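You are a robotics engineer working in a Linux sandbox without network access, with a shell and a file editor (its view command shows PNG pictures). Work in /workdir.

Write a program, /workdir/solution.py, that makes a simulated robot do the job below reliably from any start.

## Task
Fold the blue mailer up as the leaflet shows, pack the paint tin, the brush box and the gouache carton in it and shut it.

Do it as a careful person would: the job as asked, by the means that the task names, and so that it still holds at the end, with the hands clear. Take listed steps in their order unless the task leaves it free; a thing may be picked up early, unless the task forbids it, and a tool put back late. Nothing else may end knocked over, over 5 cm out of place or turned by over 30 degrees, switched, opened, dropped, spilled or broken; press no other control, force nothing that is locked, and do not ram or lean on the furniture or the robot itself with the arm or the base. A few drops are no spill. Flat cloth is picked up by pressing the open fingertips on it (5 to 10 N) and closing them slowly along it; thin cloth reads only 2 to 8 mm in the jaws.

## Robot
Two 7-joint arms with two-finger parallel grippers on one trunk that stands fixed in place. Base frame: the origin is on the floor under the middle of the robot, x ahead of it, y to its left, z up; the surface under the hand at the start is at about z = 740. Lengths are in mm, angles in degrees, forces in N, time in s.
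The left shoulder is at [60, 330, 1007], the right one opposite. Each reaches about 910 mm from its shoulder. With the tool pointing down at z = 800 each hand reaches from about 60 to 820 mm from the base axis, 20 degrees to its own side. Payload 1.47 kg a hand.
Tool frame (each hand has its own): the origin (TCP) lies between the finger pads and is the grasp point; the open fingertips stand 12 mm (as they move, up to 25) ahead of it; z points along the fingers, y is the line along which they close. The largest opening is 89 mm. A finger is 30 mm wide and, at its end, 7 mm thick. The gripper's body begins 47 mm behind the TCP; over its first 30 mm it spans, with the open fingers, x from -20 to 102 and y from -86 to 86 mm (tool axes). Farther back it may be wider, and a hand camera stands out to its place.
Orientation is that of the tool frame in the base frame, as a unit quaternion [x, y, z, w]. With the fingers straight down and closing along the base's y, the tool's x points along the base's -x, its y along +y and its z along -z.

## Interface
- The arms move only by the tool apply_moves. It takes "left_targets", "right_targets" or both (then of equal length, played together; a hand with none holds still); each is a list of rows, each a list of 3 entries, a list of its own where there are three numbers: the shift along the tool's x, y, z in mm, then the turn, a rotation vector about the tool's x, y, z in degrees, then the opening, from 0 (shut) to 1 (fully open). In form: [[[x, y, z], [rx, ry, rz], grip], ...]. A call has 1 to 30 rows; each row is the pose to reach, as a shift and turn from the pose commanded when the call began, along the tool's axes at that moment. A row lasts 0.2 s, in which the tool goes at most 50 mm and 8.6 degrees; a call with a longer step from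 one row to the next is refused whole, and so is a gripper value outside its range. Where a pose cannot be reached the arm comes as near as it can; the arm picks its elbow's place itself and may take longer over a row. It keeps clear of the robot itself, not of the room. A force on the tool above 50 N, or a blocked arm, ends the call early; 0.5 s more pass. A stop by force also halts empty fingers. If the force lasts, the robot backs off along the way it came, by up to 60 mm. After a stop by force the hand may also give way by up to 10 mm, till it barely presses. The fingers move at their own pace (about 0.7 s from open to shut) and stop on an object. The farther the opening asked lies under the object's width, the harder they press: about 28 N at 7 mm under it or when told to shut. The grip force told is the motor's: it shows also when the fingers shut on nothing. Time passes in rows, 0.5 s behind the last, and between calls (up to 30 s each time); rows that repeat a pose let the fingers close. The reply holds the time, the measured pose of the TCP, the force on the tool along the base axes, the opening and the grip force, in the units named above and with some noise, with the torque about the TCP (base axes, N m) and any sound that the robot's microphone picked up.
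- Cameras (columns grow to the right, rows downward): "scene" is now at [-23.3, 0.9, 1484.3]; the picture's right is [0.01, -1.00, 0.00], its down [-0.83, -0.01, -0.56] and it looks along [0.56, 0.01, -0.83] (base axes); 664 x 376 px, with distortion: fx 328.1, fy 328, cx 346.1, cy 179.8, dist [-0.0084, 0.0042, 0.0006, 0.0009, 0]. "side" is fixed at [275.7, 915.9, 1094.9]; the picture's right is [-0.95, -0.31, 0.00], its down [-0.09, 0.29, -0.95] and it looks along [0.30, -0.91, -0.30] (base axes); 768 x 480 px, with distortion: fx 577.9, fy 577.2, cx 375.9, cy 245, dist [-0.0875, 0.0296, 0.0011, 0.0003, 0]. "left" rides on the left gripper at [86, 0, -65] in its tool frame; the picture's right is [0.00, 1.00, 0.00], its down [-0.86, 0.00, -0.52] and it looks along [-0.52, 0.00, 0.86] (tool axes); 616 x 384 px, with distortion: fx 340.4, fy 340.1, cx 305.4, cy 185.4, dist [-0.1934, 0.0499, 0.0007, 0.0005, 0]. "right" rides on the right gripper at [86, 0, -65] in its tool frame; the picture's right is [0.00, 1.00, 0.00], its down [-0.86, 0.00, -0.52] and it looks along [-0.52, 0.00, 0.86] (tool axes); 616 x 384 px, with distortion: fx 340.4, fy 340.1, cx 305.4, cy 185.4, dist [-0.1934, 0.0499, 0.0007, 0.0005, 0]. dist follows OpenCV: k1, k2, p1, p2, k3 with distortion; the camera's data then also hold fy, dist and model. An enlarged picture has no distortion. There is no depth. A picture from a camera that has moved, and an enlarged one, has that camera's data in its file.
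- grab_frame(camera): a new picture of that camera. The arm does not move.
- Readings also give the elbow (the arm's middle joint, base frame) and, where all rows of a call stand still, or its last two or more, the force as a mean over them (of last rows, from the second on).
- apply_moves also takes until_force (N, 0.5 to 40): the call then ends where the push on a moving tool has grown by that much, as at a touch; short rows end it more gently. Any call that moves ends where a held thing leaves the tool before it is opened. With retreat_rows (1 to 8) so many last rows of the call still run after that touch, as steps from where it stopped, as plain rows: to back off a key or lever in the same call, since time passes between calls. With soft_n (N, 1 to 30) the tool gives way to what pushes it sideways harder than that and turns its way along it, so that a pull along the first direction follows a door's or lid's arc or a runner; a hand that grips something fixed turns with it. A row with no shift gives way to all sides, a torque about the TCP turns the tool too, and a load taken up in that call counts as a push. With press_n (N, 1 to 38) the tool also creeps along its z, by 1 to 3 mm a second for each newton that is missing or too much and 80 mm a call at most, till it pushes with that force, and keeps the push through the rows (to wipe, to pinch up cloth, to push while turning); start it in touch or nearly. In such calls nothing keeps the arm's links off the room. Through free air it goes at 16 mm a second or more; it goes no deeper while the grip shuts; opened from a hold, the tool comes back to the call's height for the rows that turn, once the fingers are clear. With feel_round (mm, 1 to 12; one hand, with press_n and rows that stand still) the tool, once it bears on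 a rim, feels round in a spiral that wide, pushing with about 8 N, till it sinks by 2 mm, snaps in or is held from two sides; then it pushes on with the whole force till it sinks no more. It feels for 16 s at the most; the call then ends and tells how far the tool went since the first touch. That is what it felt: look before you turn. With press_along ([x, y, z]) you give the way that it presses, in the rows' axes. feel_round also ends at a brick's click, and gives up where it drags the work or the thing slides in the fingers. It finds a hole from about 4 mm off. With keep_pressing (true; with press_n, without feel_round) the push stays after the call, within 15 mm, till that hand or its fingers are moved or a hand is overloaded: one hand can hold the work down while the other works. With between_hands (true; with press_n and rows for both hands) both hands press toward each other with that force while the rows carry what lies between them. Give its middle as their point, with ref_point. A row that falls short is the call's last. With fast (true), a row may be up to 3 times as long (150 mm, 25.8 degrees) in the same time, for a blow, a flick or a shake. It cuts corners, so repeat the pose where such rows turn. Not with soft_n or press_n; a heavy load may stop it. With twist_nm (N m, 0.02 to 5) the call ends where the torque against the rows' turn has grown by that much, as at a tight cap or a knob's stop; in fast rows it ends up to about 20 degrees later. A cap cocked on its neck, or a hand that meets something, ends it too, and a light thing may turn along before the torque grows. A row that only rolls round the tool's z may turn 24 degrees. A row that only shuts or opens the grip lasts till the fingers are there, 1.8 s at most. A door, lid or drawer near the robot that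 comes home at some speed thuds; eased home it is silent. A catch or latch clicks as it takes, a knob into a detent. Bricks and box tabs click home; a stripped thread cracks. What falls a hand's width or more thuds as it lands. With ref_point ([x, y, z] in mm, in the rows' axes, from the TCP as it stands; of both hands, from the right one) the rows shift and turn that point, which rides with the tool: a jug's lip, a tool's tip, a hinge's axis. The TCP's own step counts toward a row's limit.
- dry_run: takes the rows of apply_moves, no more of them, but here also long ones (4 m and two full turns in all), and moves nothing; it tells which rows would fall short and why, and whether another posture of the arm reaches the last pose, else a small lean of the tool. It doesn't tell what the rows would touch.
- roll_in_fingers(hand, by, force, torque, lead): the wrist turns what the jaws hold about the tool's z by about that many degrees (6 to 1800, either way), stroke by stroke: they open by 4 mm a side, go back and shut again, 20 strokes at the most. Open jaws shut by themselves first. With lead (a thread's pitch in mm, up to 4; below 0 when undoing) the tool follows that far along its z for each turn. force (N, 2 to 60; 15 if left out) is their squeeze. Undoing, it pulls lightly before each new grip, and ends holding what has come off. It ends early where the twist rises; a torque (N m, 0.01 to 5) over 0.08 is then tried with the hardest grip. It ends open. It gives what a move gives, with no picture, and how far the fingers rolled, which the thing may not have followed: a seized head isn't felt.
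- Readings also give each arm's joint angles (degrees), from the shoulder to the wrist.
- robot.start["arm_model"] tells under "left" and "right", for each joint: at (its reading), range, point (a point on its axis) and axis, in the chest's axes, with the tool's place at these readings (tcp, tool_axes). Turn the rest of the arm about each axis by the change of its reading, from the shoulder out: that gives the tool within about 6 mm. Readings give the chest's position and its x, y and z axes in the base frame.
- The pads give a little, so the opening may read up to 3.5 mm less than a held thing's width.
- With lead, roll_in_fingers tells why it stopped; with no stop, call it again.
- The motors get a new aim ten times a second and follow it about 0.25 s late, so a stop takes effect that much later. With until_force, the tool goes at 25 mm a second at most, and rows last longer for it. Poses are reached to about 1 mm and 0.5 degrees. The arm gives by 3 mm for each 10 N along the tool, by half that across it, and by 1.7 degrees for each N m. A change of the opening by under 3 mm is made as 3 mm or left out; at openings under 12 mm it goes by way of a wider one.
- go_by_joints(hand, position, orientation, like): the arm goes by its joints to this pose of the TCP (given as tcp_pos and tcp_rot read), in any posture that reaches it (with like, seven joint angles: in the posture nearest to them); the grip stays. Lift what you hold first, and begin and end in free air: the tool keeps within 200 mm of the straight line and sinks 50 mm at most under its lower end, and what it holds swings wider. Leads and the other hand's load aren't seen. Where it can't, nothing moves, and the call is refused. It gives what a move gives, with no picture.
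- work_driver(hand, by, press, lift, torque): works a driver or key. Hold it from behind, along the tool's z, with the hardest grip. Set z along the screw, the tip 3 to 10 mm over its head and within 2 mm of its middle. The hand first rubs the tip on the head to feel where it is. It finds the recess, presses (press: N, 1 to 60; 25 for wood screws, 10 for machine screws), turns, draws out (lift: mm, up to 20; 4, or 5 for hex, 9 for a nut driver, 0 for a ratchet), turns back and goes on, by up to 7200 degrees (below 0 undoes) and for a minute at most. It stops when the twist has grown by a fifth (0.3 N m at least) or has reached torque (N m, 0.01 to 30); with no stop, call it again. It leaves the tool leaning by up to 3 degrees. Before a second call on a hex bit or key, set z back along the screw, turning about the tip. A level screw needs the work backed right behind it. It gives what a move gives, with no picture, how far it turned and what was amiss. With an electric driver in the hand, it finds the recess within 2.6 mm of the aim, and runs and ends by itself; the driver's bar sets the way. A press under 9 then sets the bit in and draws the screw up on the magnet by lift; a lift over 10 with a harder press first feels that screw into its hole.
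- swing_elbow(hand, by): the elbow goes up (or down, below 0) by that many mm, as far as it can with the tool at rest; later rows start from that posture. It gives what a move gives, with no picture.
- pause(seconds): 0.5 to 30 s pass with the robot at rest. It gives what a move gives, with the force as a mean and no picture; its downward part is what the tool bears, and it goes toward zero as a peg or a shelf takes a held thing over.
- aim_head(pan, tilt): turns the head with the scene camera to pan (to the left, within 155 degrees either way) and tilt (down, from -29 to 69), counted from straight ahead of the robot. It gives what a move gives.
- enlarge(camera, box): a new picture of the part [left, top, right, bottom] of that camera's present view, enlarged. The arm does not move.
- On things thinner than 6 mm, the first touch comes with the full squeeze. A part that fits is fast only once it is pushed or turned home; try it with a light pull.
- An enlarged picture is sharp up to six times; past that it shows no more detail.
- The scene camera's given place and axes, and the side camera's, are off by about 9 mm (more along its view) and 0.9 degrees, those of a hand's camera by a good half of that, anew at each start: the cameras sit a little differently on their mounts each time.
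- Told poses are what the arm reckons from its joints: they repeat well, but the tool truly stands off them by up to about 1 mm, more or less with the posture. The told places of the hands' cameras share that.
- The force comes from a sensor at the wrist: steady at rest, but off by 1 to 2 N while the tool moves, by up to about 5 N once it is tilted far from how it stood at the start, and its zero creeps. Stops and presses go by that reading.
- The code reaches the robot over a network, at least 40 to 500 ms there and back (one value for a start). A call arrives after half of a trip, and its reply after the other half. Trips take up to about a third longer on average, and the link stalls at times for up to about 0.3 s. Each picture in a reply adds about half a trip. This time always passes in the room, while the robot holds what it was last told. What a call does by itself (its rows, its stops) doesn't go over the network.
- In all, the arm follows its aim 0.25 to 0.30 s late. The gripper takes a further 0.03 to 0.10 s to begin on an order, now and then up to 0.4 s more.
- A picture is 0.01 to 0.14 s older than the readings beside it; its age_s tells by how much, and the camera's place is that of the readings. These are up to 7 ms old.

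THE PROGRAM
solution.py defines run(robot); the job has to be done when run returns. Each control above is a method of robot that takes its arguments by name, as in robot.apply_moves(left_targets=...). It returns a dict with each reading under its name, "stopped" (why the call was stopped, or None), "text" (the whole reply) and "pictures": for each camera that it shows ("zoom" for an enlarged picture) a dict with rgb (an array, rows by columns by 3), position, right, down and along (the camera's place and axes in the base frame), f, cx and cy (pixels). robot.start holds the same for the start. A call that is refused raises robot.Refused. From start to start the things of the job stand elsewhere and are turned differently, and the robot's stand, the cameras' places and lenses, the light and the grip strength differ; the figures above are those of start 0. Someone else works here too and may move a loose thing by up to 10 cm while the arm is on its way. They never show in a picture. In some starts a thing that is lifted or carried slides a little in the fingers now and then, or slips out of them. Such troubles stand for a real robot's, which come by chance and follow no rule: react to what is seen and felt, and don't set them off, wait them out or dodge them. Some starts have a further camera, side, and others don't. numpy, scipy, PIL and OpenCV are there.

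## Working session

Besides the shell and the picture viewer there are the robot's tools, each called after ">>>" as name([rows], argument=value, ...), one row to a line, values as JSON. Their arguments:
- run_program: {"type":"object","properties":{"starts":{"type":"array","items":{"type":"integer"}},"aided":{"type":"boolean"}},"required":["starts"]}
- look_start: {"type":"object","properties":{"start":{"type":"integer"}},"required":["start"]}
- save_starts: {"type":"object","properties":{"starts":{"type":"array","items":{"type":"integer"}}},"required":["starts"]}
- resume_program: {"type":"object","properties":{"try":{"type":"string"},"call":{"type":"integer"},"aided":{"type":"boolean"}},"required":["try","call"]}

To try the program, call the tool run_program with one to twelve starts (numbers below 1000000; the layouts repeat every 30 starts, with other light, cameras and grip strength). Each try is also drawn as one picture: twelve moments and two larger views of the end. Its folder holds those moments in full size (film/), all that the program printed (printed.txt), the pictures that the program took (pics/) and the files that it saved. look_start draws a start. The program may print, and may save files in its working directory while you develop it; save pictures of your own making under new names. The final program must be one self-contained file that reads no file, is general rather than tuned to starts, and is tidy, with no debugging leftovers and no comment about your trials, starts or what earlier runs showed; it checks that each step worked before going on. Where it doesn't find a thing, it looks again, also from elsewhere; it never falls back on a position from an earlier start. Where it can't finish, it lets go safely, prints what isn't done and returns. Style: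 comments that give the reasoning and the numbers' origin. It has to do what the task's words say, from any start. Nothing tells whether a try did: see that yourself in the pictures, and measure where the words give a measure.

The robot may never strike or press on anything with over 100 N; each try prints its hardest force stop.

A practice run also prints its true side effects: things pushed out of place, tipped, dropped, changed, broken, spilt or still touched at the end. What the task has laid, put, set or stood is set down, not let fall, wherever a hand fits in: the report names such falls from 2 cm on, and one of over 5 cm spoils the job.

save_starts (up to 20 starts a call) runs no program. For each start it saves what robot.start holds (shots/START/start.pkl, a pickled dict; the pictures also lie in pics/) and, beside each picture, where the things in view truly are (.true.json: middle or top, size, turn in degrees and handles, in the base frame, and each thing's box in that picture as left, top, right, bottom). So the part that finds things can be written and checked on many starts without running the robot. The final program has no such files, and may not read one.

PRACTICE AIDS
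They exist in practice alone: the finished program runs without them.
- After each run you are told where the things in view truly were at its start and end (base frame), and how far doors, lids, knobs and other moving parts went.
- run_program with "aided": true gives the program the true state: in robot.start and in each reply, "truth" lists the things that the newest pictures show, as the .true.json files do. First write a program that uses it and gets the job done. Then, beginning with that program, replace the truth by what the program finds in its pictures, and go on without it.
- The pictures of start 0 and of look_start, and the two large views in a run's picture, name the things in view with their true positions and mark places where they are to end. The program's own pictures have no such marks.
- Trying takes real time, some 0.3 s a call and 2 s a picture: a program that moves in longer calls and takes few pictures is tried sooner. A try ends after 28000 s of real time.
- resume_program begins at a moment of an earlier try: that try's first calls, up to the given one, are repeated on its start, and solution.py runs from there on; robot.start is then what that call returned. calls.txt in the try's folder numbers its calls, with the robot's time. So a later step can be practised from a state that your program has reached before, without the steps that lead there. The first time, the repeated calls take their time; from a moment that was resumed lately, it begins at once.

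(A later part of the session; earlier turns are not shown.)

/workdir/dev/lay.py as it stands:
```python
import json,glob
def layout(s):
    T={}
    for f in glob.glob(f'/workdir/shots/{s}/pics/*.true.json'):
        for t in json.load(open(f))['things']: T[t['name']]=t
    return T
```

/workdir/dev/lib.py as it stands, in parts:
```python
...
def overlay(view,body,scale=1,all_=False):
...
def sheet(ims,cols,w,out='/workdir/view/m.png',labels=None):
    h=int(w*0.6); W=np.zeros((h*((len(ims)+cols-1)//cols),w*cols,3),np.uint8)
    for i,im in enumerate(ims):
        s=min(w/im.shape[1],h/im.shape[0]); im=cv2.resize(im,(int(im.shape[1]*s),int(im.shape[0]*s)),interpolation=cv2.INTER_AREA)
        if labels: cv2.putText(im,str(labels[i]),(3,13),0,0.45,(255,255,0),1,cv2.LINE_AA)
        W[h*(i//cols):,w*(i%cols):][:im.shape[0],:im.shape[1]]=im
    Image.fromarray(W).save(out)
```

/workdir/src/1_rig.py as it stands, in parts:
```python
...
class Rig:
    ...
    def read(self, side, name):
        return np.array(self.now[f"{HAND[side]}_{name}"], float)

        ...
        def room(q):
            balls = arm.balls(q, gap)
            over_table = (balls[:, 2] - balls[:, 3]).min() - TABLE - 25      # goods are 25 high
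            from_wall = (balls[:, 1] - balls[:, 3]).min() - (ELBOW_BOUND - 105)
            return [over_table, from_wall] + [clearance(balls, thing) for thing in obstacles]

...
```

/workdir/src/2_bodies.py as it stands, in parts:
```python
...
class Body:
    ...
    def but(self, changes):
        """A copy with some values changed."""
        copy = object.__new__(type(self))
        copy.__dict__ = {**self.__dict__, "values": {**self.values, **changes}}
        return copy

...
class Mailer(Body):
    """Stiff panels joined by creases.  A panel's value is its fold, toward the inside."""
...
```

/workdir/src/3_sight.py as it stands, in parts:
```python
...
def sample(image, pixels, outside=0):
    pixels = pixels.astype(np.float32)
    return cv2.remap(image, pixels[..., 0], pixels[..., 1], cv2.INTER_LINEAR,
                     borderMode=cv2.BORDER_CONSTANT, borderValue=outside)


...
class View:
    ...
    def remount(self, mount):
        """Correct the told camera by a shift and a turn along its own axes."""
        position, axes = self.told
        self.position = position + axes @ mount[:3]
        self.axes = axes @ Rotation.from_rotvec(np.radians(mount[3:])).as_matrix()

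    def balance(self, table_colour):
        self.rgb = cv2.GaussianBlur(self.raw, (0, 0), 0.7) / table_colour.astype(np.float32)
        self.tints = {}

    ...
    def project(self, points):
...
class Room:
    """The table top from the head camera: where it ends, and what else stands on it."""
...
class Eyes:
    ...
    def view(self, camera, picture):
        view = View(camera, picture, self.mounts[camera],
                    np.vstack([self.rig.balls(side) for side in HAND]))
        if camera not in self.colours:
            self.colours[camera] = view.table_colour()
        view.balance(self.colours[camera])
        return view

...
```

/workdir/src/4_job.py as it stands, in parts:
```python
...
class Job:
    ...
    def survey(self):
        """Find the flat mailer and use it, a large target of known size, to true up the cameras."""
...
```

```bash
cd /workdir; cat >> dev/lib.py <<'E'
import zlib
def load(p): return pickle.loads(zlib.decompress(open(p,'rb').read()))
def unpack_view(d,mounts,colours):
    v=object.__new__(View); v.camera=d['camera']; v.raw=d['raw'].astype(np.float32); v.told=d['told']; v.focal=d['focal']; v.centre=d['centre']; v.lens=d['lens']; v.open=d['open'].astype(np.float32)/255
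    v.remount(mounts[v.camera]); v.balance(colours[v.camera]); return v
def room_pic(room,view):
    im=sample(view.raw,view.project(room.grid)); im=np.clip(im*(140/np.median(view.raw))**0.7,0,255).astype(np.uint8)
    im=cv2.resize(im,None,fx=2,fy=2); 
    for m,c in (((room.inside>0).astype(np.uint8),(0,255,0)),(room.taken,(255,0,0))):
        cs,_=cv2.findContours(cv2.resize(m,None,fx=2,fy=2,interpolation=cv2.INTER_NEAREST),cv2.RETR_LIST,cv2.CHAIN_APPROX_NONE); cv2.drawContours(im,cs,-1,c,1)
    return np.ascontiguousarray(im[::-1,::-1])
E
cat > dev/v1.py <<'E'
exec(open('/workdir/dev/lib.py').read())
D=load(sys.argv[1]+'/survey.pkl'); V=[unpack_view(d,D['mounts'],D['colours']) for d in D['views']]
box=Mailer(0,0,0).but(D['box']); print(D['mounts'],D['colours'],D['truth']['blue mailer'])
ims=[overlay(v,box,2) for v in V[:-1]]+[overlay(V[-1],box,2),room_pic(Room(V[-1],box),V[-1])]
sheet(ims,3,640)
E
python3 dev/v1.py runs/050_start14; cat runs/050_start14/calls.txt | cut -c1-100
```

```text
{'scene': array([ 6.9, -4.4, -7.2,  0.1,  0.2, -0. ]), 'left': array([ 6. , -1.3,  2. , -0.4, -0.7,  0.6]), 'right': array([-4.9, -2.9,  1.8, -0.6, -0.5,  0. ])} {'scene': array([118.6, 116.3,  95.4], dtype=float32), 'left': array([156. , 151.4, 123.6], dtype=float32), 'right': array([167.9, 164.8, 139.4], dtype=float32)} {'name': 'blue mailer', 'centre': [429.0, 302.0, 741.0], 'size': [206.0, 123.0, 3.0], 'yaw': -121.0, 'tilt': 0, 'foot_top_z': [740.0, 743.0], 'at': 43.7}
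1 1.4 s aim_head
2 4.8 s go_by_joints
3 9.9 s go_by_joints
4 10.3 s grab_frame
5 11.6 s enlarge
6 15.8 s go_by_joints
7 17.3 s pause
8 17.7 s grab_frame
9 20.2 s go_by_joints
10 21.6 s pause
11 22.0 s grab_frame
12 25.3 s go_by_joints
13 26.7 s pause
14 27.1 s grab_frame
15 30.1 s go_by_joints
16 34.2 s go_by_joints
17 35.6 s pause
18 36.0 s grab_frame
19 38.2 s go_by_joints
20 39.7 s pause
21 40.2 s grab_frame
22 43.7 s go_by_joints
23 44.5 s grab_frame
```

View /workdir/view/m.png

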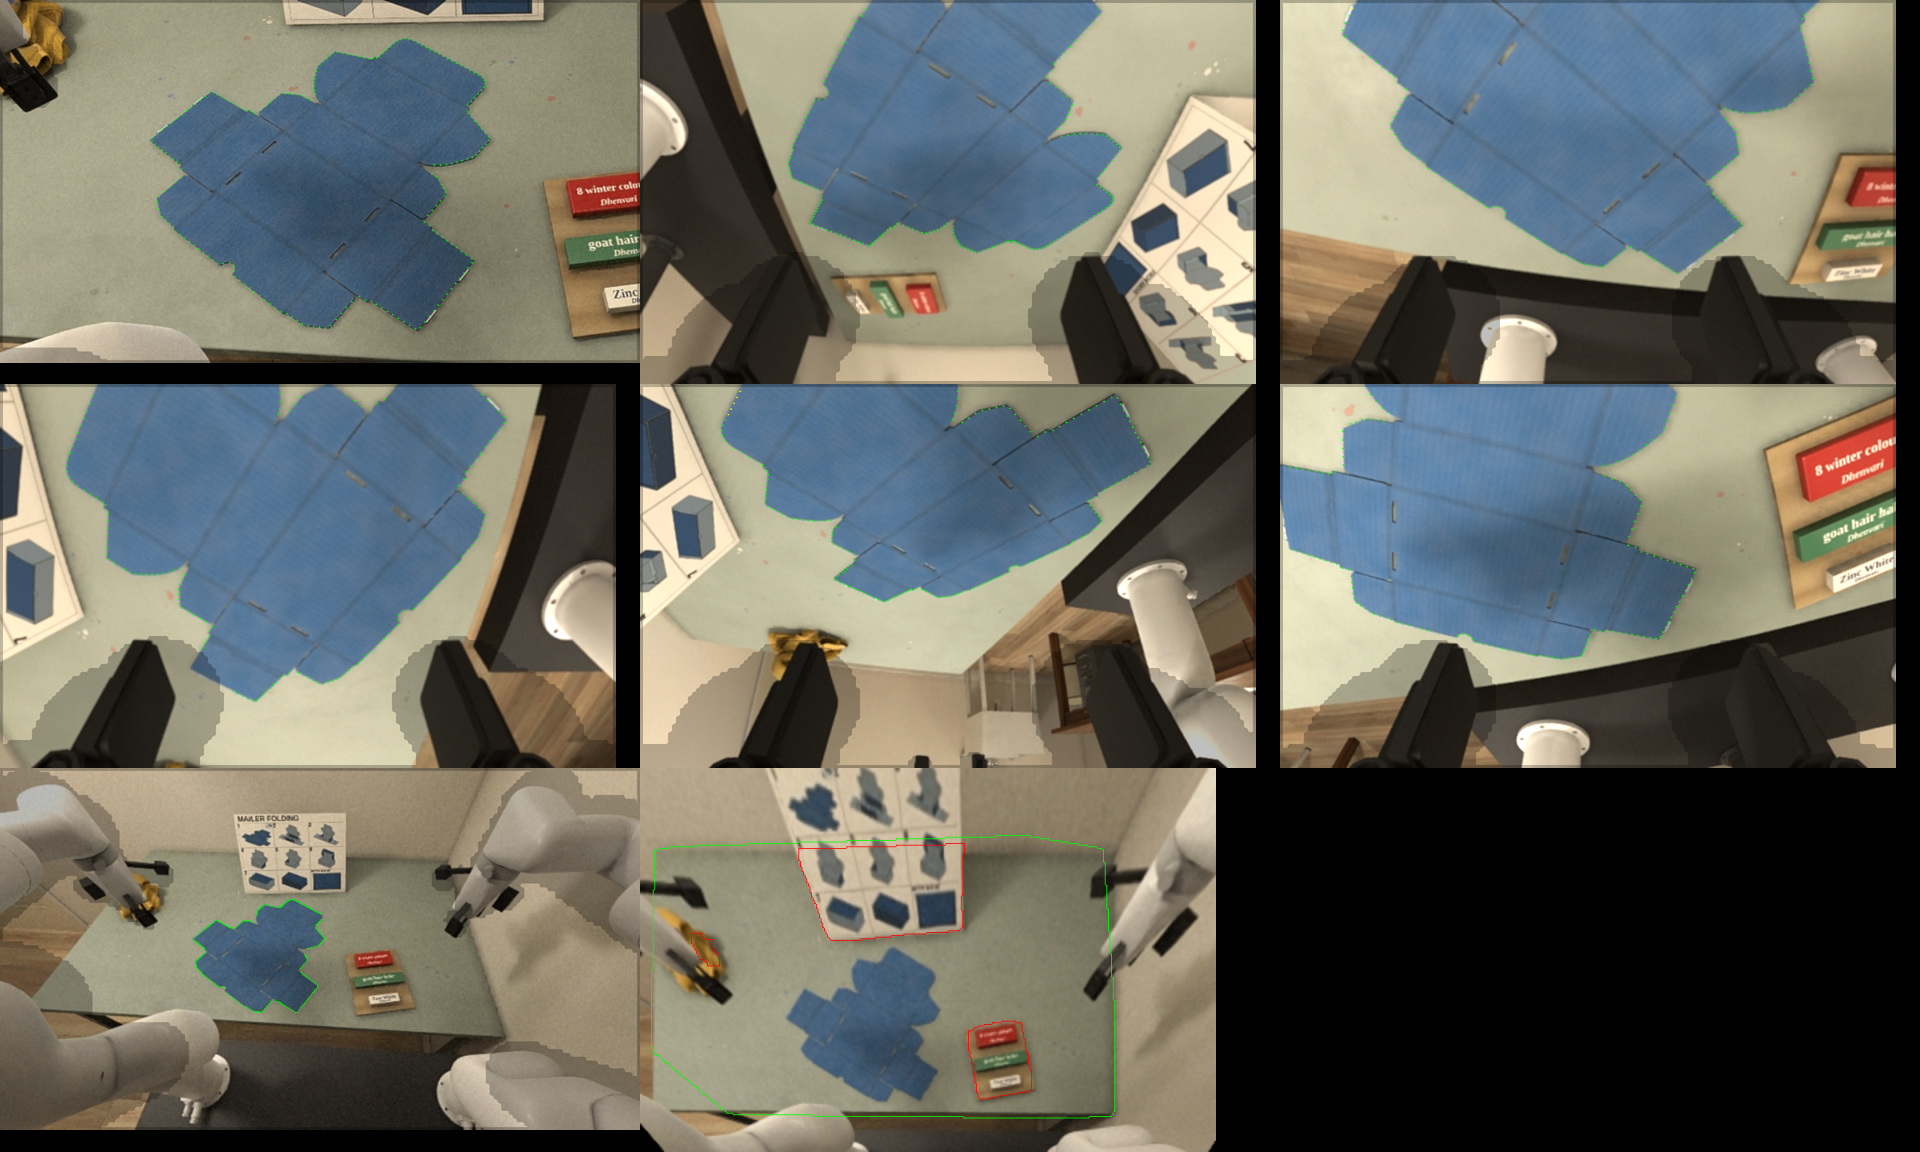

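```bash
cd /workdir; for i in 2 3 4 5 6 8 9 10; do echo "# t$i"; cat dev/t$i.py | cut -c1-330; done
```

```text
# t2
exec(open('/workdir/dev/kin.py').read())
import itertools
res=[]
for (y,yaw),lam,beta,fx,(h,sg) in itertools.product(((130,-90),(130,-100),(130,-80)),(25,45,60),(20,40,60),(1,-1),(('left',-1),('right',1))):
    sc=[]
    for x in (350,460):
        M=Mail((x,y),yaw)
        sc.append(score(h,follow(h,[pinch_flap(M,lam,0,beta,sg,fx,back=60)]+[pinch_flap(M,lam,a,beta,sg,fx) for a in range(0,126,25)]+[pinch_flap(M,lam,75,beta,sg,fx,back=60)])))
    res.append((round(min(sc)),[round(s) for s in sc],y,yaw,lam,beta,fx,h))
for r in sorted(res,reverse=True)[:14]: print(r)
res=[]
for (y,yaw),lam,gam,fx in itertools.product(((130,-90),(130,-100),(130,-80)),(15,25,38,50),(0,15,30),(1,-1)):
    sc=[]
    for x in (350,460):
        M=Mail((x,y),yaw)
        for h,sg in (('left',-1),('right',1)):
            sc.append(score(h,follow(h,[pinch_wing(M,lam,0,gam,sg,fx,back=50)]+[pinch_wing(M,lam,a,gam,sg,fx) for a in (0,20,40,60,75,90,70)]+[pinch_wing(M,lam,50,gam,sg,fx,back=50)])))
    res.append((round(min(sc)),[round(s) for s in sc],y,yaw,lam,gam,fx))
for r in sorted(res,reverse=True)[:14]: print(r)
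# t3
import sys; sys.path.insert(0,'dev')
from rect import *
from lay import layout
ims=[]
for s in range(30):
    c=load(f'shots/{s}/pics/000_scene.png')
    # u = -y (right), v = x
    im=rectify(c,(0,0),-90,740,(-900,900),(100,1100),0.17)
    for y in (-600,-500): cv2.line(im,(int((900-y)*.17),0),(int((900-y)*.17),170),(255,0,0),1)
    for x in (300,700): cv2.line(im,(0,int((1100-x)*.17)),(306,int((1100-x)*.17)),(0,255,255),1)
    cv2.putText(im,str(s),(3,14),0,0.5,(255,255,0),1); ims.append(im[:170,:306])
Image.fromarray(np.vstack([np.hstack(ims[i:i+5]) for i in range(0,30,5)])).save('view/r.png')
# t4
exec(open('/workdir/dev/kin.py').read())
import glob,sys
sys.path.insert(0,'dev')
from lay import layout
print({layout(s)['blue mailer']['foot_top_z'][0] for s in range(30) if 'blue mailer' in layout(s)})
def mn(a,p,R,q,W):
    for it in range(30):
        x,Q,P,A=a.fk(q); e=np.r_[p-x,200*Rot.from_matrix(R@Q.T).as_rotvec()]
        if np.linalg.norm(e)<0.2: break
        J=np.vstack([np.cross(A,x-P).T,200*A.T]); d=np.degrees(W*(J.T@np.linalg.solve((J*W)@J.T+10*np.eye(6),e))); q=q+d
    return q
for f in ('runs/043_start0/log.pkl','runs/046_start0/log.pkl','runs/047_start0/log.pkl'):
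    for h,q0,c0,rows,q1 in pickle.load(open(f,'rb')):
        a=ARMS[h]; q=np.array(q0); q1=np.array(q1)
        if abs(q1-q).max()<12: continue
        for p,R,g in rows: q=mn(a,p,R,q,np.ones(7))
        print(h[0],len(rows),np.round(q0).astype(int),np.round(q1).astype(int),np.round(q-q1).astype(int),np.round(np.linalg.norm(a.fk(q)[2][3]-a.fk(q1)[2][3])))
# t5
exec(open('/workdir/dev/kin.py').read())
import itertools
X=(380,490)
def wg(M,th,lam,om,gam,fx,r=15,s=55,sg=-1,shift=(0,0,0)):
    c=np.array([sg*91.7,61.5+68.5*cd(th),1.5+68.5*sd(th)]); l,n=lidax(lam)
    e=np.array([sg*cd(om),0,0])+n*sd(om)
    return M.tool(c+l*s+e*r+shift,-(e*cd(gam)+l*sd(gam)),fx*(l*cd(gam)-e*sd(gam)))
res=[]
for yaw,y,gam,fx in itertools.product((-50,-65,-80,-95),(240,),(-15,0,15,30,45),(1,-1)):
    o=[];d=''
    for x in X:
        M=Mail((x,y),yaw)
        P=lambda th: wg(M,th,np.interp(th,[0,40,110,158],[0,85,90,105]),np.interp(th,[15,45],[40,0]),gam,fx)
        L=track('left',[wg(M,0,0,40,gam,fx,shift=(-90,0,80)),wg(M,0,0,40,gam,fx)]+[P(t) for t in range(0,159,15)]+[wg(M,90,76,-25,gam,fx)])
        o.append(mg('left',L)); d+=' ['+det('left',L)+']'
    res.append((round(min(o)),yaw,y,gam,fx,d))
for r in sorted(res,reverse=True)[:26]: print(r)
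# t6
exec(open('/workdir/dev/kin.py').read()); exec(open('/workdir/dev/lay.py').read())
def hold(M,U,lean,cam,w,v=35):
    return M.tool((U,v,w),[-sd(lean),0,-cd(lean)],[cam,0,0],0)
def fold(M,U,fx,tilt):
    Q=rot([0,1,0],tilt)
    return [M.tool((U,v,w),Q@[0,sd(t),-cd(t)],Q@[fx,0,0],0,off=(15*fx*np.sign(tilt),-6.3*fx,24)) for v,w,t in ((-150,90,0),(-138,0,0),(-90,52,0),(-63,58,25),(-48,56,25))]
def opts(M):
    out=[]
    for F,H,sg in (('right','left',1),('left','right',-1)):
        for U in (45,-45):
            Fs=[(fx,tilt,track(F,fold(M,U,fx,tilt))) for fx in (1,-1) for tilt in (0,20*sg)]; Fs=[f for f in Fs if mg(F,f[2])>5]
            if not Fs: continue
            for lean in (0,-20*sg,-35*sg):
                for cam in (1,-1):
                    Qh=track(H,[hold(M,U,lean,cam,90),hold(M,U,lean,cam,3)])
                    if mg(H,Qh)<5: continue
                    for fx,tilt,Qf in Fs:
                        g=min(gap(balls(ARMS[H],Qh[-1]),balls(ARMS[F],q)) for q in Qf)
                        out.append((min(g,20)+min(mg(H,Qh),mg(F,Qf),20)-abs(lean)/10-abs(tilt)/3,F,U,fx,tilt,lean,cam,round(g),round(mg(H,Qh)),round(mg(F,Qf))))
    return sorted(out,reverse=True)
for s in range(30):
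    T=layout(s); m=T['blue mailer']; M=Mail(m['centre'],m['yaw']); o=opts(M)
    print(s,m['centre'][:2],m['yaw'],o[0][1:] if o else None,'| no tilt',next((x[1:] for x in o if x[4]==0),None),flush=True)
# t8
exec(open('/workdir/dev/rect.py').read()); exec(open('/workdir/dev/lay.py').read())
np.set_printoptions(precision=2,suppress=True,linewidth=200)
import collections
A=collections.defaultdict(list)
for s in range(30):
    T=layout(s)
    for cam in ('scene','left','right'):
        c=load(f'/workdir/shots/{s}/pics/000_{cam}.png'); H,W=c['rgb'].shape[:2]
        seen={t['name'] for t in json.load(open(f'/workdir/shots/{s}/pics/000_{cam}.true.json'))['things']}
        def col(t,du,dv,z,c0=(0,0)):
            im=rectify(c,t['centre'],t['yaw'],z,(c0[0]-du,c0[0]+du),(c0[1]-dv,c0[1]+dv),1); return np.median(im.reshape(-1,3),0)
        m=T['blue mailer']
        if cam!='scene': continue
        tab=np.median([col(m,20,20,740,p) for p in ((210,120),(-210,120),(210,-100),(-210,-100),(-290,0))],0)
        A['table'].append(tab); A['blue'].append(col(m,80,50,743)/tab)
        for n in ('paint tin','brush box','gouache carton','goods board'):
            if n in seen:
                # nearest patch of extreme colour round the true place
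                t=T[n]; im=rectify(c,t['centre'],t['yaw'],t['foot_top_z'][1],(-30,30),(-22,22),1).reshape(-1,3).astype(float)/tab
                k={'paint tin':im[:,0]/im[:,1],'brush box':im[:,1]/im[:,0],'gouache carton':im[:,2],'goods board':im[:,0]/im[:,2]}[n]
                if n=='goods board': A[n].append(col(t,8,60,749,(0,0))/tab if 0 else np.median(rectify(c,t['centre'],t['yaw'],749,(-80,80),(-100,100),1).reshape(-1,3),0)/tab)
                else: A[n].append(np.median(im[k>np.percentile(k,70)],0))
for n,a in A.items():
    a=np.array(a); l=np.log(np.stack([a[:,2]/a[:,0],a[:,1]/np.sqrt(a[:,0]*a[:,2]),a.mean(1)],1))
    print(n,len(a),'median',np.median(a,0),'| log B/R, G, lum: min',l.min(0),'5%',np.percentile(l,10,0),'med',np.median(l,0),'max',l.max(0))
# t9
exec(open('/workdir/dev/lib.py').read())
ims=[]
for s in range(30):
    t0=time.time(); r=StartOnly(s); rig=Rig(r); balls=np.vstack([rig.balls(k) for k in HAND]); m=layout(s)['blue mailer']
    mounts={c:np.zeros(6) for c in ('scene','left','right')}
    V=[View(c,r.start['pictures'][c],mounts[c],balls) for c in mounts]
    for v in V: v.balance(v.table_colour())
    b,sc=search(Mailer(500,150,-90),V[0],(250,750),(-150,450),range(-180,180,10)); t1=time.time()
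    f=fit(b,V[:1],dict(x=20,y=20,yaw=10),reaches=(20,12,8,5))
    f=fit(f.body,V,dict(x=20,y=20,yaw=10),mounts,reaches=(20,15,12,8,5,3,2.5,2.5)); b=f.body
    print(s,f'{sc:.2f} sup {f.support:.2f}',np.array([b['x']-m['centre'][0],b['y']-m['centre'][1],b['yaw']-m['yaw']]),np.array(list(f.doubt.values())),f'{t1-t0:.1f} {time.time()-t1:.1f}s')
    if s in (1,12,14): ims+=[overlay(v,b) for v in V]
sheet(ims,3,600)
# t10
exec(open('/workdir/dev/lib.py').read())
for s in range(30):
    r=StartOnly(s); rig=Rig(r); o=''
    for side in (RIGHT,LEFT):
        arm=rig.arms[side]; t0=time.time(); pl=arm.plan([PARK[side]]); R=rig.routes(side,pl.postures[0],PARK[side]); here=rig.read(side,'joint angles')
        C=[here]+[q for q,_ in R[0]]; B=np.array([arm.balls(q,88) for a,b in zip(C,C[1:]) for q in np.linspace(a,b,30)])
        ext=lambda B:np.array([(B[...,0]+B[...,3]).max(),(B[...,1]-B[...,3]).min(),(B[...,2]-B[...,3]).min()]).astype(int)
        o+=f' | {HAND[side]} n{len(R[0])} {ext(B[0])} {ext(B)} dq{np.abs(here-pl.postures[0]).max():.0f} {time.time()-t0:.1f}s'
        r.start[HAND[side]+'_joint angles']=pl.postures[0]
    print(s,o)
print(pl)
```

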